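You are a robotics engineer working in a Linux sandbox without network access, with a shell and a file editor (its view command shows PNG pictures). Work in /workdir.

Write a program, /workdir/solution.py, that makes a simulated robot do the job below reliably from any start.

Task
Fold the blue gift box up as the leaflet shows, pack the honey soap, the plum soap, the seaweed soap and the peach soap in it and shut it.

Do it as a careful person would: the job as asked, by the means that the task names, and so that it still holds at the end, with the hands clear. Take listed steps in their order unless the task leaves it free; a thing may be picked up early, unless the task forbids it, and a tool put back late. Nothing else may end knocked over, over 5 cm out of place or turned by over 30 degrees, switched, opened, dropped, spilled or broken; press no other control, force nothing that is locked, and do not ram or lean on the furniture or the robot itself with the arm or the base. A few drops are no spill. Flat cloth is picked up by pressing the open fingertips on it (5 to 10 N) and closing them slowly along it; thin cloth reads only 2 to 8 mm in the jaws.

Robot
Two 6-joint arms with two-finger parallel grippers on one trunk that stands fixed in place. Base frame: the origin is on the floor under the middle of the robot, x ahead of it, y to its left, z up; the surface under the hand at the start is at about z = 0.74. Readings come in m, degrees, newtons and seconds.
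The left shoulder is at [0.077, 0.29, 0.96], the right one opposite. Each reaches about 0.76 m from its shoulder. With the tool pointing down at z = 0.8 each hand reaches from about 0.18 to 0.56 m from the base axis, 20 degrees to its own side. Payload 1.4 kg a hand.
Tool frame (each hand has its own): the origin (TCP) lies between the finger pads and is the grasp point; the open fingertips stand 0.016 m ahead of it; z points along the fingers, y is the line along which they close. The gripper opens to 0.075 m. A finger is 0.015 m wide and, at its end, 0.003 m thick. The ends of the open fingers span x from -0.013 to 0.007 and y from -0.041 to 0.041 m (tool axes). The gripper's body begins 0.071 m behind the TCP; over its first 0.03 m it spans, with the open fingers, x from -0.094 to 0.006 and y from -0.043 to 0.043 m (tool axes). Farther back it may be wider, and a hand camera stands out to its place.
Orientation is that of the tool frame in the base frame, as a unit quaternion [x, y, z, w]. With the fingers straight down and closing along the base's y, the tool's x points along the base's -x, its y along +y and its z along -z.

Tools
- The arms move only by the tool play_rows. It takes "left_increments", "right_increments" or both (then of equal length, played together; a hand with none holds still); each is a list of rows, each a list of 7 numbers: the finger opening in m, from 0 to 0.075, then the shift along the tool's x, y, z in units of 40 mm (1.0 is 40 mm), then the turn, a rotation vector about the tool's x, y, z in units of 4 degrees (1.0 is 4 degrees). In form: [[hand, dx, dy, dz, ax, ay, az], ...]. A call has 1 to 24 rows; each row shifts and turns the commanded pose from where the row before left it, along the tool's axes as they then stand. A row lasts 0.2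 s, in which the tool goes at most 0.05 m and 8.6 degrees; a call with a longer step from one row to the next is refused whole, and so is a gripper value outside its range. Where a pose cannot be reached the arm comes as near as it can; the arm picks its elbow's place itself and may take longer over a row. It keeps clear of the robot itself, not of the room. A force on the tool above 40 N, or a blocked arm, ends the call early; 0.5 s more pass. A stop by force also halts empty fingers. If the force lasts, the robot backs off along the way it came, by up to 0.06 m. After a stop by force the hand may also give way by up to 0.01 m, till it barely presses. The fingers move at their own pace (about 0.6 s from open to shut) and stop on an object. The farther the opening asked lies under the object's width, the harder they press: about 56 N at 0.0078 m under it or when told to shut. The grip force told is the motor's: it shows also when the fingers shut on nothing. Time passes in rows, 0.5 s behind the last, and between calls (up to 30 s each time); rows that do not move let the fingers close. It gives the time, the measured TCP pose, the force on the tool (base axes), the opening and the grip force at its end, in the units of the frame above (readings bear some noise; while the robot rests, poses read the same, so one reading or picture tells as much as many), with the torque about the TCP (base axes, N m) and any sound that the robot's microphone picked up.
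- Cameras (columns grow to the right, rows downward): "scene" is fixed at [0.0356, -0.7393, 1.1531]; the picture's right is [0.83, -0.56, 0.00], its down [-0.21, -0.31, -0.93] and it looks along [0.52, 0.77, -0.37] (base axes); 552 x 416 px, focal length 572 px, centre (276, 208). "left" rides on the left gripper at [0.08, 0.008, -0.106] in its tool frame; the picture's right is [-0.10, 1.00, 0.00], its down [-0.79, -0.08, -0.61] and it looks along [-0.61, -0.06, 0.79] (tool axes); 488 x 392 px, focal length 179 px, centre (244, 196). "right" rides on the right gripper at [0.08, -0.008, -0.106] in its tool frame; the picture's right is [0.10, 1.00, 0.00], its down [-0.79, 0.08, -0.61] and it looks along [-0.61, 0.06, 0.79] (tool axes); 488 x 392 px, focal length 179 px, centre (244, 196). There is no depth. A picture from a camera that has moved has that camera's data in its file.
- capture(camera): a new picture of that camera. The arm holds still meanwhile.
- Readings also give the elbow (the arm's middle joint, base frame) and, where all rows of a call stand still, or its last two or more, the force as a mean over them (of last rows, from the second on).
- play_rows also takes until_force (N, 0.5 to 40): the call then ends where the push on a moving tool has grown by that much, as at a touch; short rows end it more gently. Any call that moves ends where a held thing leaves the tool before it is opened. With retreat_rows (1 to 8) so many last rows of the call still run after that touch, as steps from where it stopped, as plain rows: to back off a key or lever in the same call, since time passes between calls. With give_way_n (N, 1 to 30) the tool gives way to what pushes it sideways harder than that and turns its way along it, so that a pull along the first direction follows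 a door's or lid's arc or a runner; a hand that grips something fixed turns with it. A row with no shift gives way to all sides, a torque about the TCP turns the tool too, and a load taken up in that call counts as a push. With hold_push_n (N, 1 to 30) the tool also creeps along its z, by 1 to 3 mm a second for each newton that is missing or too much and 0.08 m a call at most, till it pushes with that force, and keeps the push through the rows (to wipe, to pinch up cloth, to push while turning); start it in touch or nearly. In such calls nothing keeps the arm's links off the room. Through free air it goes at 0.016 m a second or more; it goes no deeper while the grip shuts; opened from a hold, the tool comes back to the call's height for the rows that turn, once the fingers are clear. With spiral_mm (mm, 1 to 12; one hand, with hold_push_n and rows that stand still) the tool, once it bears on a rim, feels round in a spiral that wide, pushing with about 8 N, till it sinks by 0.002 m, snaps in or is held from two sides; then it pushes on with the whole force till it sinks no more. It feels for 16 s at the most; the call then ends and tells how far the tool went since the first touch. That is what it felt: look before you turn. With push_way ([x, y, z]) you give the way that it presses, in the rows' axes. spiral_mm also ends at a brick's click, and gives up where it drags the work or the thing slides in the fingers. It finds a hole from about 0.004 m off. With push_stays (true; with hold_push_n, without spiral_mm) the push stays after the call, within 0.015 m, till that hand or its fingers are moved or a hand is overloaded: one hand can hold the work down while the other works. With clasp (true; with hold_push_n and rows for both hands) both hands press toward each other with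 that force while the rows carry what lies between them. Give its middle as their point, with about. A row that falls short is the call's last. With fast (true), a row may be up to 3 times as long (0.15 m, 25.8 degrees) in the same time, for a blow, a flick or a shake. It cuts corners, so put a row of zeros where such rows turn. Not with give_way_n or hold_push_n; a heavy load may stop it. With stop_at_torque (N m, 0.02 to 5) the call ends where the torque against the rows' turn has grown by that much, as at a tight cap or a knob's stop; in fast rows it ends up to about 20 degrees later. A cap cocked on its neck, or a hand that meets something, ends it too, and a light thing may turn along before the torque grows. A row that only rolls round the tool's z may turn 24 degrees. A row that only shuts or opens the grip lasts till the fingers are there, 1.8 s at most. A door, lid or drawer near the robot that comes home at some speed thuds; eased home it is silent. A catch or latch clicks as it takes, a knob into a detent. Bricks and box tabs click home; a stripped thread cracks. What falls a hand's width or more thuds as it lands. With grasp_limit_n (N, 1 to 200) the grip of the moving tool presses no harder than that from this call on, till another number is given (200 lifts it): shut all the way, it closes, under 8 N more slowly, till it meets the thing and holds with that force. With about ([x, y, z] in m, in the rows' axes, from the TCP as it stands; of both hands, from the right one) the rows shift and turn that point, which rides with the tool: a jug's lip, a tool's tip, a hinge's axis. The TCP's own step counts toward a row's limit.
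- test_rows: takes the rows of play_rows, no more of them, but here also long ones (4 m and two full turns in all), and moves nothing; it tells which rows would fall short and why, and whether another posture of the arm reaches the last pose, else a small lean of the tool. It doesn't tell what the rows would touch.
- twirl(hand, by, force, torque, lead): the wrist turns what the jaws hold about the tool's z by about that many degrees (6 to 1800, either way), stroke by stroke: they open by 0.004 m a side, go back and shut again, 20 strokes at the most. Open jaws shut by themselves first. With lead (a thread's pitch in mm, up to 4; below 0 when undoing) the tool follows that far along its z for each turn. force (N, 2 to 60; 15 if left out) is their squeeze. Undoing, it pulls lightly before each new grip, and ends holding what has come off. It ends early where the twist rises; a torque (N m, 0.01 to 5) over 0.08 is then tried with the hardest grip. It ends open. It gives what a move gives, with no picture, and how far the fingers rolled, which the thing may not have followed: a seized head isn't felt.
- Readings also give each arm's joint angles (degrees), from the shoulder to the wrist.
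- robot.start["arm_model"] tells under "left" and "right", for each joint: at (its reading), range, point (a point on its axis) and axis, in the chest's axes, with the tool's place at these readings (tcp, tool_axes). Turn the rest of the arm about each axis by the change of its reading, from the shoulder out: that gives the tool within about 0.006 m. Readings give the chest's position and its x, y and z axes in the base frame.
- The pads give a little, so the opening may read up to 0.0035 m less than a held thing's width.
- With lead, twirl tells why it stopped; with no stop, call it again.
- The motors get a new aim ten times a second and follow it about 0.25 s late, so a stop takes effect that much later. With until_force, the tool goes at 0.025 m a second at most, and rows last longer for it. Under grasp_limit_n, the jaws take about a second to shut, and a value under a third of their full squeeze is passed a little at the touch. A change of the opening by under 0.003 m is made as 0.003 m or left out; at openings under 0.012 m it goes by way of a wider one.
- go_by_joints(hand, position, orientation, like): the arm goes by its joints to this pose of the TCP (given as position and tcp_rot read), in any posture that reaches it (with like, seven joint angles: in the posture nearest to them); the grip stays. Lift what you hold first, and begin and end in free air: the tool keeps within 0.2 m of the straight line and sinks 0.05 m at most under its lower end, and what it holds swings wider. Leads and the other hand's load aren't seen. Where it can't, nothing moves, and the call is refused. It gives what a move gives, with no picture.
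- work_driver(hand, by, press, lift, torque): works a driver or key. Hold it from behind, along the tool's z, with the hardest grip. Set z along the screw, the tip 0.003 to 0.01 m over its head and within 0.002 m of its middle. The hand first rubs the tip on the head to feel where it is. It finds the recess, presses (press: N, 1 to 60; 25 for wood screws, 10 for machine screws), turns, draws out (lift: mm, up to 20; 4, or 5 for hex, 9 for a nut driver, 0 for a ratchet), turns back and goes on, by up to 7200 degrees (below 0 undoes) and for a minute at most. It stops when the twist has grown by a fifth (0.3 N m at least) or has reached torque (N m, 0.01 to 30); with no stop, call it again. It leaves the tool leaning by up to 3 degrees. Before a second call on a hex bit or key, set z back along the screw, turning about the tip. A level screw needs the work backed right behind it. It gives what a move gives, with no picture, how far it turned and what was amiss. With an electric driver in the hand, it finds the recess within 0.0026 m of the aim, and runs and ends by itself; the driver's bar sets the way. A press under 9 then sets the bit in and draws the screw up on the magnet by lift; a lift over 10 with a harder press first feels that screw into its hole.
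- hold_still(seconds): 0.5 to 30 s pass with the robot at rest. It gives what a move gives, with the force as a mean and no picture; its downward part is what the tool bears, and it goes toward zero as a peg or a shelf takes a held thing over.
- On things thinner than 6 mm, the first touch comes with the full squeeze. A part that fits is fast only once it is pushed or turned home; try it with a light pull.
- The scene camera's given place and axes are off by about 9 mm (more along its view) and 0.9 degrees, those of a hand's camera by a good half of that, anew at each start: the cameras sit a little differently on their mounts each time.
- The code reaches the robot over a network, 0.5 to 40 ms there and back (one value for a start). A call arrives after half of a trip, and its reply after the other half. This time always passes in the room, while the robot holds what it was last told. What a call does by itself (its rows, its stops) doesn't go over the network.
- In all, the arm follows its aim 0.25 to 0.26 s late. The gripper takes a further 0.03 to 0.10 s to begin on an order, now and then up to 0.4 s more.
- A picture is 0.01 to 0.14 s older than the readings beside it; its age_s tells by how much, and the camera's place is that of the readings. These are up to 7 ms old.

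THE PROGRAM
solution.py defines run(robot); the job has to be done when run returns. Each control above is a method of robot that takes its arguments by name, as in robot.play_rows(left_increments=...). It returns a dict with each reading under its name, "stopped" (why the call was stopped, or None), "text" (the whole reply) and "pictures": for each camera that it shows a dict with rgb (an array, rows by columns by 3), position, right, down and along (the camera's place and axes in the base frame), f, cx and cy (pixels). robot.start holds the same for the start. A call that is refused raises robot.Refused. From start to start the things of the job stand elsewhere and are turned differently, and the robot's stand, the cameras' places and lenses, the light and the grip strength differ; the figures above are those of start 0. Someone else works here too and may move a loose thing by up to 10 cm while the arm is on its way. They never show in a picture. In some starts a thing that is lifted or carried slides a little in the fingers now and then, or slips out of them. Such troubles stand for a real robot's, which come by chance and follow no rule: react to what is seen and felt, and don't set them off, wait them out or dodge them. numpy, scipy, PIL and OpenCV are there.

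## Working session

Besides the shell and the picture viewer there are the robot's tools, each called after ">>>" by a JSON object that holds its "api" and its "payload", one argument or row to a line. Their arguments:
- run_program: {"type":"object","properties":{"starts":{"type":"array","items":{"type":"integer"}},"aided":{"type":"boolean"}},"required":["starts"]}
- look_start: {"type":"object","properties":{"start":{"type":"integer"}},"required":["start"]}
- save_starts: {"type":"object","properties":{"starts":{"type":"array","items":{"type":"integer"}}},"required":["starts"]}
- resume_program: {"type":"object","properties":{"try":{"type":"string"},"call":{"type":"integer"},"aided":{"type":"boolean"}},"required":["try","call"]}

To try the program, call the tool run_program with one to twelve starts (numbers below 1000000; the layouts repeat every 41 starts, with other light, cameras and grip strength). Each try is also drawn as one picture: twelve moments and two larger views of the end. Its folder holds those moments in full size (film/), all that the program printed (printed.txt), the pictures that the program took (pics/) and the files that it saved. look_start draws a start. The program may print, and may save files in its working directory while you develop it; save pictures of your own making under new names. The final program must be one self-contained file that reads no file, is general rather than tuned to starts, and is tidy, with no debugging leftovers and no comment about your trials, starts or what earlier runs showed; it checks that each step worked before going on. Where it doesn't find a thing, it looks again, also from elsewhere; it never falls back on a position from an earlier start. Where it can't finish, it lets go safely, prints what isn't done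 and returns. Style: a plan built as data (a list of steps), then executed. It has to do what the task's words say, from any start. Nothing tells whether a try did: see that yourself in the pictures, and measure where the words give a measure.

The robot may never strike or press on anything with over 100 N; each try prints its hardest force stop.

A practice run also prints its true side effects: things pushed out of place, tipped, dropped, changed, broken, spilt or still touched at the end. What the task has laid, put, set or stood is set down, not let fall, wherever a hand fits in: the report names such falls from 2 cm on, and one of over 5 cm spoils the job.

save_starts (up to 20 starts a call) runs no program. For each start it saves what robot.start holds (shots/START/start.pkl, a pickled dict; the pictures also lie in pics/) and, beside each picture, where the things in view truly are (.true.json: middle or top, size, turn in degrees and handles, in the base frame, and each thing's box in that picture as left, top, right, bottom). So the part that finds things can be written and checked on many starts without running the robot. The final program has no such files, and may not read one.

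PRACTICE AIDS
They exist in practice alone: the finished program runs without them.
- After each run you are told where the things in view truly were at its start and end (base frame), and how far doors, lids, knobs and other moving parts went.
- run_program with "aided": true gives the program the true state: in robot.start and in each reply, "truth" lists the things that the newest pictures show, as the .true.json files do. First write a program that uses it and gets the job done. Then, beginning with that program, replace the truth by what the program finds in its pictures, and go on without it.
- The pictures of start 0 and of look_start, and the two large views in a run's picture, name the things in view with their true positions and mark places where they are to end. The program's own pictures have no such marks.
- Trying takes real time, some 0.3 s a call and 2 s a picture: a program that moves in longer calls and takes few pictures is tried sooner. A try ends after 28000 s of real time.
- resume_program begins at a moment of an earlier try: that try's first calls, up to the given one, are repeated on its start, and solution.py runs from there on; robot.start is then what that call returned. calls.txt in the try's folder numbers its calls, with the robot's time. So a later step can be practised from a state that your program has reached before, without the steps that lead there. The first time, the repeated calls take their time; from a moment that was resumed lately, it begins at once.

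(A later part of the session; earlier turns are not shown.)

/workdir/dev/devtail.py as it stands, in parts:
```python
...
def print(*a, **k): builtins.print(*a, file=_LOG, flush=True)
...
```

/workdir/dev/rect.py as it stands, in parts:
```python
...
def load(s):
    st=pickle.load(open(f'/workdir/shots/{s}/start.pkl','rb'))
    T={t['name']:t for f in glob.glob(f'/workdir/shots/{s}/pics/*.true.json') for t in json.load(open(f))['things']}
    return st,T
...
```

```bash
cd /workdir && cat dev/steps.py dev/devtail.py dev/mk.py
```

```text
def lean(out=0, forward=0, yaw=0):
    """A left hand's turn: its body leans outward, its tip points forward, its slanted flank is turned inward."""
    return ry(-forward) @ rx(-out) @ rz(-yaw) @ DOWN


FORWARD, INWARD, UP = vec(1, 0, 0), vec(0, -1, 0), vec(0, 0, 1)


class Job:
    def __init__(self, robot):
        self.rig = Rig(robot)
        self.origin, self.axes, self.folds = vec(0, 0, 0), np.eye(3), {}

    def way(self, hand, p, R, grip=0.0, at=TIP, push=(0, 0, 0)):
        """A waypoint in the box's frame, given as for the left hand and mirrored for the right."""
        M = np.eye(3) if hand == 'left' else MIRROR
        return Way(self.origin + self.axes @ M @ p, self.axes @ M @ R @ M, grip, M @ at, self.axes @ M @ push)

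    def local(self, p):
        return (p - self.origin) @ self.axes

    def move(self, hand, ways, **options):
        self.rig.move({hand: ways}, **options)

    def locate(self, tag='', cams=('scene',), keep=False, **expected):
        self.folds.update({k.replace('_', ' '): v for k, v in expected.items()})
        if self.rig.robot.T is None: return
        angles(self, tag, cams)
        for k, t in self.rig.robot.T.items():
            if 'now' in t: self.folds[k.replace(' wall top', ' top').replace(' wall', '').replace('lid wing', 'wing').replace('lid tuck', 'tuck')] = t['now']
        if keep: return
        b = self.rig.robot.T['box']
        self.origin, self.axes = vec(*b['centre'][:2], BOARD), rz(b['yaw'] + 90)


def press(job, hand, p, R, force=18, side=(0, 0)):
    spot = job.way(hand, (*p, CARD), R)
    job.move(hand, [spot.but(0.07 * UP - 0.04 * spot.R[:, 2]), spot.but(0.015 * UP)])
    job.move(hand, [spot, job.way(hand, (*p, CARD), R, push=(*side, -force))], step=0.005)


def back_off(job, hand, by=0.07, up=0.03):
    now = job.rig.way[hand].but(push=(0, 0, 0))
    job.move(hand, [now, now.but(up * UP - by * now.R[:, 2])], newton=6)


def bear(job, hand, force):
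    job.move(hand, job.rig.way[hand].but(push=-force * UP), newton=5)


def park(job, hand):
    job.move(hand, job.way(hand, (-0.06, 0.23, 0.13), lean(20, 10, 30)))


def swing(job, hand, crease, inward, angle, radius, R, along=0.0, across=0.0, grip=0.0, at=TIP, normal=UP):
    """The waypoint at a flap's face, pushing toward its crease (along) and onto its face (across)."""
    radial = -cos(angle) * inward + sin(angle) * normal
    tangent = sin(angle) * inward + cos(angle) * normal
    return job.way(hand, crease + radius * radial, R, grip, at, across * tangent - along * radial)


def stroke_edge(job, hand, crease, inward, radius, back, stages):
    """Presses the fingertips on a flap's edge and draws it up. Tells how many stages the edge stayed with them."""
    rig, R = job.rig, lean(back, 20)
    at = min((vec(x, y, 0.016) for x in (-0.003, 0.007) for y in (-0.003, 0.003)), key=lambda c: R @ c @ (UP - 0.5 * inward))

    def flat(gap, z, forward=0, down=0):
        return job.way(hand, crease - (radius + gap) * inward + z * UP, R, 0, at, forward * inward - down * UP)

    def overshoot():
        way = rig.way[hand]
        return (rig.point(hand) - way.p) @ (job.way(hand, crease, R).p - way.p) / radius

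    job.move(hand, [flat(0.025, 0.035), flat(0.015, 0.012)])
    job.move(hand, [flat(0.015, 0, 0, 5), flat(-0.01, -0.003, 1, 5), flat(0, 0, stages[0][0][1], 5)], step=0.006, newton=2)
    most, angle, held = overshoot() + 0.009, 0, 0
    out = [round(overshoot() * 1000)]
    for stage in stages:
        job.move(hand, [swing(job, hand, crease, inward, a, radius, R, force, 1, at=at) for a, force in stage], newton=2)
        angle = stage[-1][0]
        out.append(round(overshoot() * 1000))
        if overshoot() > most:
            break
        held += 1
    print('   stroke', back, out, held)
    job.move(hand, [swing(job, hand, crease, inward, a, radius + d, R, at=at) for a, d in ((angle, 0.008), (max(angle - 15, 15), 0.03))], newton=4)
    return held


def pry(job, hand, flap, crease, radius):
    """Lifts a flat flap by friction on its edge, far enough to stay ajar."""
    lift = [[(a, 8) for a in range(2, 21, 2)], [(a, 8) for a in range(23, 45, 3)]]
    widen = [[(a, min(6, 8 - a / 10)) for a in range(3, 70, 4)]]
    for back in (-5, -1, 3, -8, 8, -3, 12, 1) * 2:
        if stroke_edge(job, hand, crease, INWARD, radius, back, lift):
            job.locate('lift', (hand,))
            stroke_edge(job, hand, crease, INWARD, radius, 18, widen)
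            job.locate('widen', (hand,), **{flap: 25})
            if job.folds[flap] > 17:
                return
    raise Trouble('a flap would not lift')


def drag(job):
    if job.rig.robot.T is None: return
    job.locate()
    if job.origin[0] < 0.385: return
    ways = {h: job.way(h, (0.02, 0.075, CARD), lean(22)) for h in HANDS}
    shift = vec(0.37 - 0.02 - job.origin[0], 0, 0)
    job.rig.move({h: [w.but(0.06 * UP), w.but(0.015 * UP)] for h, w in ways.items()})
    job.rig.move({h: [w, w.but(push=(0, 0, -5))] for h, w in ways.items()}, step=0.005)
    job.rig.move({h: [w.but(shift, push=(-2.5, 0, -5)), w.but(shift, push=(0, 0, -3)), w.but(shift + 0.06 * UP)] for h, w in ways.items()}, step=0.01)
    job.locate()


def pry_side(job, hand):
    park(job, hand)
    press(job, OTHER[hand], (0.0, 0.0), lean(38, 0, 30), 20, side=(0, -4))
    pry(job, hand, hand + ' inner', vec(0, 0.1606, 0), 0.06)
    back_off(job, OTHER[hand])
    park(job, OTHER[hand])


def pry_wing(job):
    job.move('right', job.way('right', (0.12, 0.2, 0.1), lean(0, 20)))
    press(job, 'left', (0.18, 0.03), lean(38, 20, 20), 20, side=(0, -4))
    pry(job, 'right', 'right wing', vec(0.188, 0.0878, 0), 0.048)
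    back_off(job, 'left')


def raise_back(job):
    hand, crease = 'right', vec(DEPTH, 0.078, 0)
    press(job, 'left', (-0.01, 0.06), lean(38, 5, 30))
    R = lean(50, 10, 0)
    job.move(hand, [job.way(hand, p, R) for p in ((0.155, 0.175, 0.05), (0.155, 0.16, 0.015))])
    ways = [job.way(hand, (0.155, y, 0.008), R, push=(0, -f, 0)) for y, f in ((0.145, 0), (0.1, 2))]
    ways += [swing(job, hand, vec(DEPTH, y, 0), -FORWARD, a, r, lean(52, 10 - a / 6), 0, 1.5) for a, r, y in ((15, 0.098, 0.09), (30, 0.09, 0.078), (60, 0.078, 0.078), (90, 0.078, 0.078))]
    job.move(hand, ways, step=0.01)
    show(job, hand); job.locate(90)
    job.move(hand, [swing(job, hand, vec(DEPTH, y, 0), -FORWARD, a, r, lean(52, 10 - a / 6)) for a, r, y in ((60, 0.078, 0.085), (30, 0.085, 0.09), (12, 0.09, 0.1), (15, 0.09, 0.18))]
             + [job.way(hand, (0.1, 0.21, 0.1), lean(30, 10))], step=0.02)
    job.locate('rel', back=24)


def tip_back(job):
    hand = 'left'
    back_off(job, hand, 0.05)
    R = lean(22, 12, 10)
    job.move(hand, [job.way(hand, (0.1, 0.05, 0.1), R), job.way(hand, (0.125, 0.03, 0.07), R)])
    job.folds['back'] = 0
    job.move(hand, [swing(job, hand, vec(DEPTH, 0.03, 0), -FORWARD, a, 0.075, R) for a in (35, 15, 2)] + [job.way(hand, (0.131, 0.03, CARD), R, push=(0, 0, -14))], step=0.008)
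    job.locate('tipped', keep=True)


def pinch_front(job):
    hand = 'right'
    def hold(tilt, angle, grip, back=0.0, down=0):
        crease = vec(DEPTH - 2 * DEPTH * cos(tilt), 0.066, 2 * DEPTH * sin(tilt))
        return job.way(hand, crease + (0.04 + back) * vec(-cos(angle), 0, sin(angle)), lean(20, 90 - angle, 90), grip, vec(0, 0, 0), -down * UP)
    job.move(hand, [job.way(hand, (-0.08, 0.15, 0.15), lean(20, 20, 60), 0.07), hold(25, 62, 0.07, 0.055), hold(25, 52, 0.07, 0.02), hold(25, 52, 0.07)], step=0.02)
    job.locate('at', ('scene', 'right'), keep=True)
    job.move(hand, [hold(25, 52, 0)] * 4)
    show(job, hand); job.locate('shut', keep=True)
    back_off(job, 'left', 0.05, 0.08)
    job.move(hand, [hold(12, 70, 0), hold(0, 92, 0, down=3), hold(0, 55, 0, down=3)], step=0.008, turn=5)
    show(job, hand); job.locate('up', keep=True)
    press(job, 'left', (-0.03, 0.07), lean(30, 20, 90), 20)
    job.move(hand, [hold(0, 55, 0.03)] * 3 + [hold(0, 60, 0.03, 0.07), job.way(hand, (-0.02, 0.2, 0.13), lean(25, 10, 45))])
    job.locate('done', front=45)


def flatten_back(job):
    hand = 'right'
    R = lean(50, 5)
    job.move(hand, [job.way(hand, p, R) for p in ((0.11, 0.2, 0.09), (0.135, 0.17, 0.015), (0.135, 0.13, 0.012))])
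    def arc(points, across, along=0, step=0.012):
        job.move(hand, [swing(job, hand, vec(DEPTH, 0.072, 0), -FORWARD, a, r, lean(50, np.interp(a, (10, 70), (5, -6))), along, across) for a, r in points], step=step)
        show(job, hand)
    arc(((20, 0.08), (40, 0.078), (60, 0.076), (80, 0.07), (95, 0.06), (108, 0.055)), 2); job.locate(108)
    arc([(a, 0.055) for a in range(95, 34, -15)], 0); job.locate('rel', back=55)
    job.move(hand, job.way(hand, (0.1, 0.2, 0.07), lean(50, 0)))
    back_off(job, 'left', 0.03, 0.07)


def hold_base(job, hand):
    job.locate()
    park(job, OTHER[hand])
    press(job, hand, (0.04, 0.064), lean(33, 5, 90), 20)


def let_go(job, hand):
    back_off(job, hand, 0.04, 0.07)


def fold_front(job):
    hand = 'right'
    crease = vec(-DEPTH, 0.05, 0)
    def edge(a):
        return job.way(hand, crease + 0.06 * vec(-cos(a), 0, sin(a)) + vec(-0.003, 0, -0.014), lean(27, 13, 90), push=(1.5, 0, 0))
    def face(a, f):
        return swing(job, hand, crease, FORWARD, a, 0.048, lean(27, np.interp(a, (90, 130), (13, 8)), 90), 0, f)
    job.move(hand, [job.way(hand, p, lean(27, 13, 90)) for p in ((-0.11, 0.1, 0.1), (-0.128, 0.05, 0.07), (-0.125, 0.05, 0.018))])
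    job.folds['front'] = 0
    job.move(hand, [edge(a) for a in (35, 55, 70)] + [face(a, 3) for a in (85, 100, 115, 130)] + [face(145, 6), face(160, 14)], step=0.012); show(job, hand); job.locate(160)
    job.move(hand, face(172, 24), step=0.012); show(job, hand); job.locate(172)
    job.move(hand, [face(a, 0) for a in (150, 130, 115)], step=0.012, newton=5); job.locate(115)
    bear(job, 'left', 3)
    job.move(hand, [face(a, 0) for a in range(100, 69, -15)], step=0.012); job.locate('rel', front=90)
    bear(job, 'left', 20)
    job.move(hand, [job.way(hand, p, lean(27, 13, 90)) for p in ((-0.085, 0.05, 0.05), (-0.1, 0.09, 0.09))])


def fold_front_ear(job, hand):
    job.locate()
    crease, grip = vec(-DEPTH, 0.0935, 0.016), 0.05

    def at(a, force, radius=0.034):
        R = lean(np.interp(a, (30, 120), (33, 22)), np.interp(a, (0, 100), (22, 3)), 90)
        return swing(job, hand, crease, INWARD, a, radius, R, 0, force, grip, vec(0.002, grip / 2 + 0.0015, 0.016), FORWARD)

    start = at(-62, 0, 0.04).but(0.008 * UP)
    job.move(hand, [start.but(0.07 * UP), start])
    job.folds[hand + ' front ear'] = 100
    job.move(hand, [at(-40, 0).but(0.006 * UP), at(-20, 0.5)] + [at(a, 1) for a in range(0, 61, 15)], step=0.01); show(job, hand); job.locate(60, keep=True)
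    job.move(hand, [at(a, 1) for a in range(75, 136, 15)], step=0.01); show(job, hand); job.locate(135, keep=True)
    pinch = job.way(hand, (-DEPTH + 0.001, 0.068, 0.018), lean(22, 0, 90))
    job.move(hand, [pinch] * 4); show(job, hand); job.locate('pinch', ('scene', hand), keep=True)
    wide = pinch.but(grip=0.03)
    job.move(hand, [wide] * 2 + [wide.but(0.03 * UP), wide.but(0.075 * UP)], step=0.015)
    job.locate('rel', ('scene', hand))


def fold_back_ear(job, hand):
    job.locate()
    angle = job.folds['back']
    up, normal = cos(angle) * FORWARD + sin(angle) * UP, -sin(angle) * FORWARD + cos(angle) * UP
    crease = vec(DEPTH, 0.0935, 0) + 0.024 * up

    def at(a, force, radius=0.034):
        R = lean(*(np.interp(a, (0, 60, 120), turns) for turns in ((52, 45, 30), (0, 10, 12), (0, 35, 70))))
        return swing(job, hand, crease, INWARD, a, radius, R, 0, force, normal=normal)

    start = at(-18, 0, 0.037)
    job.move(hand, [job.way(hand, (0.05, 0.2, 0.1), lean(35, 5, 30)), start.but(-0.08 * start.R[:, 2]), start.but(-0.04 * start.R[:, 2]), start])
    job.folds[hand + ' back ear'] = 100
    job.move(hand, [at(a, 1) for a in range(0, 136, 15)], step=0.01); show(job, hand); job.locate(135, keep=True)
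    job.move(hand, [at(a, 1.3) for a in (150, 168)], step=0.01); show(job, hand); job.locate(168, ('scene', hand), keep=True)
    job.move(hand, [at(a, 0) for a in range(150, 74, -15)], step=0.015)
    back_off(job, hand, 0.06, 0.05)
    job.locate('rel', ('scene', hand))


def hold_by_ear(job, hand):
    job.locate()

    def grasp(angle, grip, back=0.0, force=0):
        up, normal = cos(angle) * FORWARD + sin(angle) * UP, -sin(angle) * FORWARD + cos(angle) * UP
        R = lean(0, angle - 55)
        p = vec(DEPTH, 0.0915, 0) + 0.038 * up + 0.031 * normal - back * R[:, 2]
        return job.way(hand, p, R, grip, vec(0, 0, 0), -force * UP)

    angle = job.folds['back']
    job.move(hand, [grasp(angle, 0.04, 0.08), grasp(angle, 0.04, 0.04)])
    job.move(hand, grasp(angle, 0.04), step=0.012)
    job.move(hand, [grasp(angle, 0)] * 4); show(job, hand); job.locate('pinched', ('scene', hand), keep=True)
    job.move(hand, [grasp(a, 0, 0, 2) for a in np.linspace(angle, 92, 5)] + [grasp(92, 0, 0, 12)], step=0.01, turn=5)
    show(job, hand); job.locate('upright', ('scene', hand), back=90)


def roll_side(job, hand):
    job.locate()
    crease, R = vec(-0.012, WIDTH, 0), lean(52, 10)
    job.move(hand, [job.way(hand, p, R) for p in ((-0.012, 0.24, 0.09), (-0.012, 0.24, 0.02), (-0.012, 0.235, 0.009))], step=0.02)
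    job.move(hand, [job.way(hand, (-0.012, y, 0.008), R, push=(0, -1.5, 0)) for y in (0.19, 0.15)]
             + [swing(job, hand, crease, INWARD, a, 0.044, lean(np.interp(a, (20, 80), (52, 70)), 10 + a / 6), 0, 1.3) for a in (15, 35, 55, 75, 86)], step=0.012)
    show(job, hand); job.locate('up', ('scene', hand), keep=True)

    def jaws(fold, low, part=1.0):
        y, z = 0.004 + 0.042 * sin(fold), 0.062 + 0.042 * cos(fold) - low
        grip = part * math.hypot(y, z)
        return job.way(hand, (-0.012, WIDTH + 0.002, low), lean(math.degrees(math.atan2(z, y)), 25), grip, vec(0.002, grip / 2, 0.016), np.interp(fold, (90, 150), (1, 0)) * INWARD)

    job.move(hand, [jaws(28, 0.044, part) for part in np.linspace(0.1, 1, 8)])
    show(job, hand); job.locate('open', ('scene', hand), keep=True)
    for part in (range(32, 69, 4), range(72, 101, 4), range(104, 141, 4), range(144, 169, 4)):
        job.move(hand, [jaws(a, np.interp(a, (50, 160), (0.044, 0.022))) for a in part])
        show(job, hand); job.locate(part[-1], ('scene', hand), keep=True)
    job.move(hand, [job.way(hand, (-0.012, WIDTH - 0.003, 0.022), lean(0, 25))] * 8, grasp_limit_n=20)
    show(job, hand); job.locate('shut', ('scene', hand), keep=True)
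    job.folds.update({hand + ' outer': 90, hand + ' top': 90, hand + ' inner': 90})


def test_release(job, hand):
    job.move(hand, [job.way(hand, (-0.012, WIDTH - 0.003, 0.022), lean(0, 25), 0.03)] * 4)
    show(job, hand); job.locate('released', ('scene', hand), keep=True)
    back_off(job, hand, 0.08)
    job.locate('away', ('scene', hand), keep=True)


PLAN = [('drag', drag), ('pry right', pry_side, 'right'), ('pry left', pry_side, 'left'), ('pry wing', pry_wing),
        ('raise back', raise_back), ('tip back', tip_back), ('pinch front', pinch_front), ('flatten back', flatten_back),
        ('hold', hold_base, 'left'), ('fold front', fold_front), ('ear', fold_front_ear, 'right'), ('ear', fold_back_ear, 'right'), ('go', let_go, 'left'),
        ('hold', hold_base, 'right'), ('ear', fold_front_ear, 'left'), ('ear', fold_back_ear, 'left'), ('by ear', hold_by_ear, 'left'), ('go', let_go, 'right'),
        ('roll', roll_side, 'right'), ('release', test_release, 'right')]

# ---------------------------------------------------------------- development only
import builtins, pickle, base64, traceback
np.set_printoptions(precision=4, suppress=True, linewidth=200)
_LOG = open('log.txt', 'w')
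def print(*a, **k): builtins.print(*a, file=_LOG, flush=True)
class Proxy:
    def __init__(s, r, n): s._r = r; s.n = n; s.start = r.start; s.Refused = r.Refused; s.T = {}; s.note(r.start)
    def note(s, rep):
        for t in rep.get('truth', []) or []: s.T[t['name'].replace('blue gift ', '').replace('box ', '')] = t
        for l in rep['text'].split('\n'):
            if not l.startswith(('t:', 'left_', 'right_', 'chest', 'taken', 'left joints allow', 'right joints allow', 'every row')): print('   NOTE', s.n, l[:150])
    def __getattr__(s, k):
        def call(**a):
            rep = getattr(s._r, k)(**a); s.n += 1; s.note(rep); return rep
        return call
def show(job, h, tag=''):
    g = job.rig; w = g.way[h]
    print(' t%.0f' % g.last['t'], tag, h[0], (job.local(w.p) * 1000).round(), 'err', ((g.point(h) - w.p) * 1000).round(), 'F', g.push(h).round(1), 'g%.1f' % (g.opening(h) * 1000))
def angles(job, tag='', cams=('scene',)):
    for c in cams: job.rig.robot.capture(camera=c)
    T = job.rig.robot.T; short = lambda k: ''.join(w[0] for w in k.split())
    print('  #%d' % job.rig.robot.n, tag, ' '.join('%s=%.0f' % (short(k), t['now']) for k, t in sorted(T.items()) if 'now' in t and abs(t['now']) > 1), T['box']['centre'], T['box']['yaw'], T['box']['tilt'] or '')
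def plain(o):
    if isinstance(o, Way): return ('Way', plain(vars(o)))
    if isinstance(o, dict): return {k: plain(v) for k, v in o.items()}
    if isinstance(o, np.ndarray): return ('arr', o.tolist())
    if isinstance(o, (list, tuple)): return (type(o).__name__, [plain(v) for v in o])
    if isinstance(o, np.generic): return o.item()
    return o
def unplain(o):
    if isinstance(o, dict): return {k: unplain(v) for k, v in o.items()}
    if isinstance(o, tuple): return Way(**unplain(o[1])) if o[0] == 'Way' else np.array(o[1]) if o[0] == 'arr' else {'list': list, 'tuple': tuple}[o[0]](unplain(v) for v in o[1])
    return o
def run(robot):
    st = unplain(pickle.loads(base64.b64decode(STATE))) if STATE else None
    r = Proxy(robot, st['n'] if st else 0)
    if st: r.start = {**st['last'], 'arm_model': st['model'], 'pictures': {}}; r.T = st['T']
    job = Job(r); g = job.rig; states = {}; first = 0
    if st: g.told, g.way, g.q = st['rig']; vars(job).update(st['job']); first = st['k']
    for k, (name, action, *args) in enumerate(PLAN):
        if k < first: continue
        if k >= STOP: break
        keep = {a: b for a, b in g.last.items() if a not in ('pictures', 'truth', 'arm_model')}
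        states[k] = plain(dict(n=r.n, k=k, last=keep, model=r.start['arm_model'], T=r.T, rig=(g.told, g.way, g.q), job={a: b for a, b in vars(job).items() if a not in ('rig', 'shots')}))
        pickle.dump(states, open('states.pkl', 'wb'))
        print('STEP', k, name, '#%d' % r.n)
        try: action(job, *args)
        except Exception as e:
            print('FAILED', repr(e)); print(''.join(traceback.format_exc().splitlines(True)[1:-1]) if not isinstance(e, Trouble) else [(f.name, f.line[:70]) for f in traceback.extract_tb(e.__traceback__)[1:-1]][:2]); angles(job, 'end', ('scene', 'left', 'right')); return
    else: k += 1
    keep = {a: b for a, b in g.last.items() if a not in ('pictures', 'truth', 'arm_model')}
    states[k] = plain(dict(n=r.n, k=k, last=keep, model=r.start['arm_model'], T=r.T, rig=(g.told, g.way, g.q), job={a: b for a, b in vars(job).items() if a not in ('rig', 'shots')}))
    pickle.dump(states, open('states.pkl', 'wb'))
"""mk.py [try step] [stop=N]: builds the development solution.py"""
import sys, glob, pickle, base64, os
a = [x for x in sys.argv[1:] if '=' not in x]; kw = dict(x.split('=') for x in sys.argv[1:] if '=' in x)
state = ''
if a:
    d = sorted(glob.glob('/workdir/runs/*'))[-1] if a[0] == 'last' else sorted(glob.glob('/workdir/runs/%s*' % a[0]))[0]
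    st = pickle.load(open(d + '/states.pkl', 'rb'))[int(a[1])]; state = base64.b64encode(pickle.dumps(st)).decode()
    print('resume', os.path.basename(d), 'call', st['n'])
parts = kw.get('parts', 'core,model,steps').split(',')
src = '\n'.join(open('/workdir/dev/%s.py' % p).read() for p in parts + ['devtail']) + '\nSTATE = %r\nSTOP = %s\n' % (state, kw.get('stop', 99))
compile(src, 's', 'exec'); open('/workdir/solution.py', 'w').write(src)
```

>>> {"api": "resume_program", "payload": {
  "try": "039_start23",
  "call": 124,
  "aided": true
}}

```text
start 23: the program ran to its end; ended at 299 s after 46 calls; force stops 0; side effects: gift box is still touched; picture: runs/040_start23/film.png
truly, at the start (base frame, m): blue gift box middle [0.444, -0.01, 0.75], turned -90.0 degrees; honey soap middle [0.576, 0.369, 0.758], turned -109.0 degrees; blue gift box inside top [0.448, -0.01, 0.751], turned -90.0 degrees; plum soap middle [0.37, -0.324, 0.758], turned -51.0 degrees; seaweed soap middle [0.493, 0.327, 0.758], turned 129.0 degrees; peach soap middle [0.5, -0.272, 0.758], turned 41.0 degrees; blue gift box right front ear middle [0.36, -0.128, 0.75], turned to -0.0 degrees (shut 90.0, open 0.0); blue gift box front wall middle [0.358, -0.01, 0.75], turned to 0.0 degrees (shut 90.0, open 0.0); blue gift box right outer wall middle [0.444, -0.136, 0.75], turned to 0.0 degrees (shut 90.0, open 0.0); blue gift box right wall top middle [0.444, -0.168, 0.75], turned to -0.0 degrees (shut 90.0, open 0.0); blue gift box left front ear middle [0.36, 0.108, 0.75], turned to -0.0 degrees (shut 90.0, open 0.0); blue gift box right inner wall middle [0.444, -0.2, 0.75], turned to -0.0 degrees (shut 90.0, open 0.0); blue gift box left outer wall middle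 [0.444, 0.116, 0.75], turned to 0.0 degrees (shut 90.0, open 0.0); blue gift box right back ear middle [0.528, -0.128, 0.75], turned to 0.0 degrees (shut 90.0, open 0.0); blue gift box back wall middle [0.53, -0.01, 0.75], turned to -0.0 degrees (shut 90.0, open 0.0); gift box work board middle [0.528, -0.01, 0.744], turned -90.0 degrees
truly, at the end (base frame, m): blue gift box middle [0.405, -0.015, 0.75], turned -84.0 degrees; honey soap middle [0.576, 0.369, 0.758], turned -109.0 degrees; blue gift box inside top [0.409, -0.015, 0.751], turned -84.0 degrees; plum soap middle [0.37, -0.324, 0.758], turned -51.0 degrees; seaweed soap middle [0.493, 0.327, 0.758], turned 129.0 degrees; peach soap middle [0.5, -0.272, 0.758], turned 41.0 degrees; blue gift box left back ear middle [0.471, 0.111, 0.766], turned to 0.1 degrees (shut 90.0, open 0.0); blue gift box left outer wall middle [0.391, 0.11, 0.75], turned to 0.2 degrees (shut 90.0, open 0.0); blue gift box back wall middle [0.485, -0.006, 0.767], turned to 33.9 degrees (shut 90.0, open 0.0); blue gift box left wall top middle [0.387, 0.142, 0.75], turned to -0.2 degrees (shut 90.0, open 0.0); blue gift box front wall middle [0.349, -0.022, 0.78], turned to 89.0 degrees (shut 90.0, open 0.0); blue gift box left front ear middle [0.321, 0.089, 0.778], turned to -38.9 degrees (shut 90.0, open 0.0); blue gift box right back ear middle [0.481, -0.103, 0.786], turned to 84.0 degrees (shut 90.0, open 0.0); gift box work board middle [0.528, -0.01, 0.744], turned -90.0 degrees; blue gift box left inner wall middle [0.384, 0.171, 0.762], turned to 23.7 degrees (shut 90.0, open 0.0); blue gift box right lid wing middle [0.557, -0.1, 0.83], turned to 53.4 degrees (shut 90.0, open 0.0)
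truly, parts that move: blue gift box right front ear turns from 90 (shut) to 0 (open) degrees: -0 at the start, -77.8 to 7.2 on the way, -7.6 at the end; blue gift box front wall turns from 90 (shut) to 0 (open) degrees: 0 at the start, 0 to 165.3 on the way, 89 at the end; blue gift box right outer wall turns from 90 (shut) to 0 (open) degrees: 0 at the start, -0.6 to 0.4 on the way, 0 at the end; blue gift box right wall top turns from 90 (shut) to 0 (open) degrees: -0 at the start, -0 to 1.1 on the way, 1.1 at the end; blue gift box left front ear turns from 90 (shut) to 0 (open) degrees: -0 at the start, -77.8 to -0 on the way, -38.9 at the end; blue gift box right inner wall turns from 90 (shut) to 0 (open) degrees: -0 at the start, -0 to 20.2 on the way, 20.2 at the end; blue gift box left outer wall turns from 90 (shut) to 0 (open) degrees: 0 at the start, 0 to 0.4 on the way, 0.2 at the end; blue gift box right back ear turns from 90 (shut) to 0 (open) degrees: 0 at the start, 0 to 165.7 on the way, 84 at the end
```

```bash
cd /workdir && dev/log; ls runs/040_start23/pics | head -80 | tr '\n' ' '
```

```text
STEP 7 flatten back #124
 t247  r [ 39. -72.  52.] err [ 6. -2.  2.] F [-2.4  1.1 -1.4] g0.0
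  #127 108 bw=116 fw=42 liw=24 l=-4 riw=20 rlw=28 rwt=1 [0.397, -0.012, 0.75] -88.0 
 t250  r [101. -72.  32.] err [ 1. -1.  4.] F [ 0.3  0.9 -1.2] g0.0
  #129 rel bw=64 fw=42 liw=24 riw=20 rlw=28 rwt=1 [0.397, -0.012, 0.75] -88.0 
STEP 8 hold #131
  #132  bw=49 fw=42 liw=24 riw=20 rlw=28 rwt=1 [0.397, -0.013, 0.75] -88.0 
STEP 9 fold front #135
 t267  r [-11. -50.  16.] err [-2. -2.  7.] F [  6.9   2.6 -19.5] g0.0
  #138 160 bw=48 fw=154 lfe=-34 liw=24 rfe=-34 riw=20 rlw=28 rwt=1 [0.4, -0.014, 0.75] -86.0 
 t268  r [ -8. -50.   7.] err [-10.  -3.   3.] F [  5.1   1.8 -28.6] g0.0
  #140 172 bw=48 fw=165 lfe=-78 liw=24 rfe=-78 riw=20 rlw=28 rwt=1 [0.4, -0.014, 0.75] -86.0 
  #142 115 bw=48 fw=122 lfe=-39 liw=24 rfe=-39 riw=20 rlw=28 rwt=1 [0.4, -0.014, 0.75] -86.0 
  #145 rel bw=48 fw=89 lfe=-39 liw=24 rfe=-39 riw=20 rlw=28 rwt=1 [0.401, -0.014, 0.75] -86.0 
STEP 10 ear #147
  #148  bw=48 fw=89 lfe=-39 liw=24 rfe=-39 riw=20 rlw=28 rwt=1 [0.401, -0.014, 0.75] -86.0 
 t280  r [ -27. -111.   16.] err [-28. -14.  -9.] F [ 6.2  4.6 -7.9] g50.7
  #151 60 bw=48 fw=99 lfe=-39 liw=24 rfe=7 riw=20 rlw=28 rwt=1 [0.401, -0.014, 0.75] -86.0 
 t282  r [-32. -69.  16.] err [-22. -13.  -6.] F [ 2.5  2.4 -2.7] g50.3
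  #153 135 bw=48 fw=106 lfe=-39 liw=24 rfe=7 riw=20 rlw=28 rwt=1 [0.403, -0.015, 0.75] -85.0 
 t283  r [-55. -68.  18.] err [-1. -2.  2.] F [ 0.5  0.7 -2.1] g0.0
  #156 pinch bw=48 fw=101 lfe=-39 liw=24 rfe=-7 riw=20 rlw=28 rwt=1 [0.403, -0.015, 0.75] -85.0 
  #159 rel bw=47 fw=89 lfe=-39 liw=24 rfe=-8 riw=20 rlw=28 rwt=1 [0.405, -0.015, 0.75] -84.0 
STEP 11 ear #159
  #160  bw=47 fw=89 lfe=-39 liw=24 rfe=-8 riw=20 rlw=28 rwt=1 [0.405, -0.015, 0.75] -84.0 
 t294  r [ 55. -69.  34.] err [-0. -3.  1.] F [ 0.8  1.3 -1.4] g0.0
  #163 135 bw=40 fw=89 lfe=-39 liw=24 rbe=134 rfe=-8 riw=20 rlw=53 rwt=1 [0.405, -0.015, 0.75] -84.0 
 t295  r [ 67. -60.  22.] err [ 2. -2.  1.] F [ 0.9  0.6 -1.3] g0.0
  #166 168 bw=32 fw=89 lfe=-39 liw=24 rbe=166 rfe=-8 riw=20 rlw=53 rwt=1 [0.405, -0.015, 0.75] -84.0 
  #170 rel bw=34 fw=89 lfe=-39 liw=24 rbe=84 rfe=-8 riw=20 rlw=53 rwt=1 [0.405, -0.015, 0.75] -84.0 
157_scene.json 157_scene.png 160_scene.json 160_scene.png 162_scene.json 162_scene.png 165_scene.json 165_scene.png 172_scene.json 172_scene.png 174_scene.json 174_scene.png 176_scene.json 176_scene.png 179_scene.json 179_scene.png 182_scene.json 182_scene.png 185_scene.json 185_scene.png 187_scene.json 187_scene.png 189_scene.json 189_scene.png 190_right.json 190_right.png 192_scene.json 192_scene.png 193_right.json 193_right.png 194_scene.json 194_scene.png 197_scene.json 197_scene.png 199_scene.json 199_scene.png 200_right.json 200_right.png 203_scene.json 203_scene.png 204_right.json 204_right.png 
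```

View /workdir/runs/040_start23/film.png

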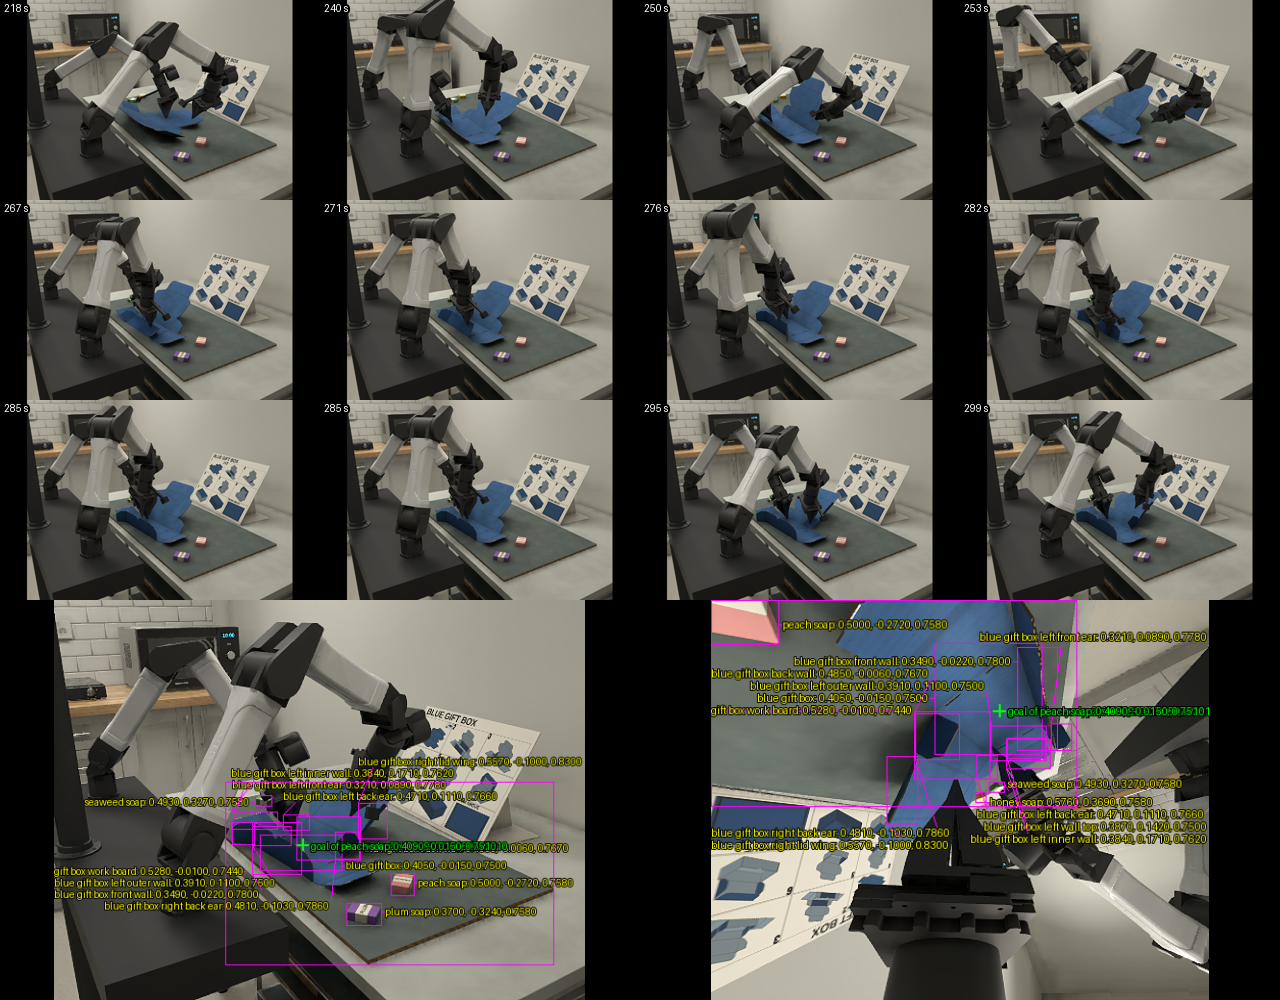

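```bash
cd /workdir
for d in runs/03[0-9]* runs/040*; do echo "$d: $(grep -E '^ +#[0-9]+ (90|rel|done|widen|up) ' $d/log.txt | sed -E 's/\[.*//; s/ +/ /g' | cut -c1-60 | tr '\n' '|' | cut -c1-420)"; done; python3 - <<'E'
import json,glob
t=json.load(open(sorted(glob.glob('/workdir/shots/23/pics/*right*.true.json'))[0]))
for x in (t if isinstance(t,list) else t['things'] if 'things' in t else t):
    if 'ear' in x['name'] or 'top' in x['name'] or 'wall' in x['name']: print(x)
E
```

```text
runs/030_start18:  #116 90 bw=73 liw=27 l=-5 riw=22 rlw=33 rwt=3 | #118 rel bw=45 liw=27 l=3 riw=22 rlw=48 rwt=3 | #127 rel bw=25 lfe=1 liw=27 llw=-1 rbe=-2 riw=22 rlw=26 rwt| #131 rel bw=24 lfe=1 liw=27 llw=-1 rbe=-1 riw=22 rlw=26 rwt|
runs/030_start23:  #115 90 bw=77 liw=32 l=-2 riw=24 rlw=48 | #117 rel bw=39 liw=32 l=1 riw=24 rlw=54 | #126 rel bw=23 lbe=1 lfe=1 liw=32 riw=24 rlw=28 | #130 rel bw=21 lbe=1 lfe=1 liw=32 riw=24 rlw=27 | #142 rel bw=23 lbe=1 lfe=1 liw=31 riw=24 rlw=27 | #146 rel bw=23 lbe=1 lfe=1 liw=31 riw=24 rlw=27 | #150 rel bw=23 lbe=1 lfe=1 liw=31 riw=24 rlw=27 |
runs/031_start18:  #51 90 liw=31 riw=4 rlw=7 rwt=-2 | #53 rel liw=31 riw=4 rlw=7 rwt=-2 | #64 up liw=31 riw=4 rlw=6 rwt=-2 | #69 done liw=31 riw=4 rlw=6 rwt=-2 | #76 rel liw=31 riw=4 rlw=6 rwt=-2 | #80 rel liw=31 riw=4 rlw=6 rwt=-2 | #92 rel liw=31 riw=4 rlw=6 rwt=-2 | #96 rel liw=31 riw=4 rlw=6 rwt=-2 | #100 rel liw=31 riw=4 rlw=6 rwt=-2 |
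runs/031_start23: 
runs/032_start18:  #19 widen | #30 widen riw=7 rwt=8 | #41 widen riw=9 rwt=10 | #52 widen riw=12 rwt=12 | #63 widen riw=12 rwt=12 | #74 widen riw=13 rwt=13 | #85 widen riw=13 rwt=13 |
runs/032_start23:  #19 widen | #34 widen riw=15 | #45 widen riw=20 rwt=1 | #65 widen liw=16 riw=20 rwt=1 | #76 widen liw=24 riw=20 rwt=1 | #100 widen liw=24 riw=20 rlw=21 rwt=1 | #106 90 bw=78 liw=24 l=-4 riw=20 rlw=30 rwt=1 | #108 rel bw=30 liw=24 l=-4 riw=20 rlw=26 rwt=1 | #119 up fw=55 liw=24 riw=20 rlw=26 rwt=1 | #124 done bw=6 fw=42 lbe=1 liw=24 riw=20 rlw=26 rwt=1 | #131 rel bw=72 fw=42 lbe=-1 lfe=1 liw=24 llw=-1 lwt=1 rbe=-| #1
runs/033_start23:  #120 up bw=28 fw=55 liw=24 riw=20 rlw=26 rwt=1 | #124 done bw=28 fw=55 liw=24 riw=20 rlw=26 | #130 rel bw=57 fw=55 lfe=1 liw=10 low=3 l=2 riw=20 rlw=28 |
runs/034_start23:  #120 up bw=28 fw=55 liw=24 riw=20 rlw=26 rwt=1 | #127 done bw=28 fw=55 liw=24 riw=20 rlw=26 | #133 rel bw=63 fw=55 lfe=1 low=2 l=2 riw=20 rlw=28 | #140 rel bw=35 fw=146 lfe=-38 llw=-1 l=2 rfe=-11 riw=20 rlw| #159 rel bw=33 fw=84 lfe=-14 liw=9 l=2 rfe=1 riw=20 rlw=29 | #167 rel bw=37 fw=83 lfe=-14 liw=9 l=2 rbe=11 rfe=1 riw=20 | #171 up bw=34 fw=83 lfe=-14 liw=9 rbe=11 rfe=1 riw=41 rlw=2|
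runs/035_start23:  #141 90 bw=89 fw=55 lbe=-2 lfe=1 liw=24 lwt=2 l=-3 riw=20 r|
runs/036_start23: 
runs/037_start23:  #140 rel bw=63 fw=55 lbe=-1 lfe=1 l=2 riw=20 rlw=27 |
runs/038_start23:  #120 up bw=28 fw=55 liw=24 riw=20 rlw=26 rwt=1 | #124 done bw=28 fw=42 liw=24 riw=20 rlw=26 rwt=1 | #132 rel bw=126 fw=41 lbe=-1 liw=24 llw=-1 l=3 rbe=-1 riw=2| #143 rel bw=63 fw=31 lbe=-1 liw=24 llw=-1 rbe=-1 riw=20 rlw| #152 rel bw=61 lbe=-1 lfe=1 liw=24 llw=-1 rbe=-1 riw=20 rlw| #160 rel bw=50 lbe=-1 lfe=1 liw=24 llw=-1 rbe=69 riw=20 rlw| #164 up bw=50 lbe=-1 lfe=1 liw=24 llw=-1 rbe=90 riw=21 rlw=|
runs/039_start23:  #120 up bw=28 fw=55 liw=24 riw=20 rlw=26 rwt=1 | #124 done bw=28 fw=42 liw=24 riw=20 rlw=26 rwt=1 | #136 rel bw=124 fw=42 liw=24 l=-24 riw=20 rlw=28 rwt=1 | #151 rel bw=64 fw=74 lfe=-2 liw=24 l=-6 rfe=-2 riw=20 rlw=2| #161 rel bw=64 fw=74 lfe=-2 liw=24 l=-6 rfe=12 riw=20 rlw=2| #169 rel bw=54 fw=74 lfe=-2 liw=24 l=-6 rbe=69 rfe=12 riw=2| #173 up bw=54 fw=74 lfe=-2 liw=24 l=-6 rbe=87 rfe=87 riw=21|
runs/040_start23:  #129 rel bw=64 fw=42 liw=24 riw=20 rlw=28 rwt=1 | #145 rel bw=48 fw=89 lfe=-39 liw=24 rfe=-39 riw=20 rlw=28 r| #159 rel bw=47 fw=89 lfe=-39 liw=24 rfe=-8 riw=20 rlw=28 rw| #170 rel bw=34 fw=89 lfe=-39 liw=24 rbe=84 rfe=-8 riw=20 rl|
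{'name': 'blue gift box right front ear', 'centre': [0.36, -0.128, 0.75], 'handles': [[0.364, -0.147, 0.75]], 'moves': 'turns', 'axis': [-1.0, 0.0, 0.0], 'pivot': [0.358, -0.103, 0.75], 'now': -0.0, 'shut_open': [90.0, 0.0], 'box': [210, 137, 234, 161]}
{'name': 'blue gift box front wall', 'centre': [0.358, -0.01, 0.75], 'moves': 'turns', 'axis': [0.0, 1.0, 0.0], 'pivot': [0.388, -0.01, 0.75], 'now': 0.0, 'shut_open': [90.0, 0.0], 'box': [233, 137, 320, 170]}
{'name': 'blue gift box right outer wall', 'centre': [0.444, -0.136, 0.75], 'moves': 'turns', 'axis': [-1.0, 0.0, 0.0], 'pivot': [0.444, -0.106, 0.75], 'now': 0.0, 'shut_open': [90.0, 0.0], 'box': [206, 158, 232, 198]}
{'name': 'blue gift box right wall top', 'centre': [0.444, -0.168, 0.75], 'moves': 'turns', 'axis': [-1.0, 0.0, 0.0], 'pivot': [0.444, -0.166, 0.75], 'now': -0.0, 'shut_open': [90.0, 0.0], 'box': [204, 159, 208, 195]}
{'name': 'blue gift box left front ear', 'centre': [0.36, 0.108, 0.75], 'handles': [[0.363, 0.127, 0.75]], 'moves': 'turns', 'axis': [1.0, 0.0, 0.0], 'pivot': [0.357, 0.083, 0.75], 'now': -0.0, 'shut_open': [90.0, 0.0], 'box': [311, 146, 340, 171]}
{'name': 'blue gift box right inner wall', 'centre': [0.444, -0.2, 0.75], 'handles': [[0.444, -0.222, 0.75]], 'moves': 'turns', 'axis': [-1.0, 0.0, 0.0], 'pivot': [0.444, -0.171, 0.75], 'now': -0.0, 'shut_open': [90.0, 0.0], 'box': [179, 158, 206, 195]}
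{'name': 'blue gift box left outer wall', 'centre': [0.444, 0.116, 0.75], 'moves': 'turns', 'axis': [1.0, 0.0, 0.0], 'pivot': [0.444, 0.086, 0.75], 'now': 0.0, 'shut_open': [90.0, 0.0], 'box': [301, 169, 337, 207]}
{'name': 'blue gift box right back ear', 'centre': [0.528, -0.128, 0.75], 'handles': [[0.525, -0.147, 0.75]], 'moves': 'turns', 'axis': [-1.0, 0.0, 0.0], 'pivot': [0.531, -0.103, 0.75], 'now': 0.0, 'shut_open': [90.0, 0.0], 'box': [212, 197, 231, 213]}
{'name': 'blue gift box back wall', 'centre': [0.53, -0.01, 0.75], 'moves': 'turns', 'axis': [0.0, -1.0, 0.0], 'pivot': [0.5, -0.01, 0.75], 'now': -0.0, 'shut_open': [90.0, 0.0], 'box': [230, 198, 281, 218]}
```

```bash
cd /workdir && python3 - <<'E'
from PIL import Image
a=Image.open('runs/040_start23/pics/190_right.png'); b=Image.open('runs/040_start23/pics/193_right.png'); c=Image.open('runs/040_start23/pics/194_scene.png').crop((160,170,400,330)).resize((588,392),Image.LANCZOS)
o=Image.new('RGB',(488*2+588,392)); o.paste(a,(0,0)); o.paste(b,(488,0)); o.paste(c,(976,0)); o.save('v/a.png')
E
```

```text
(no output)
```

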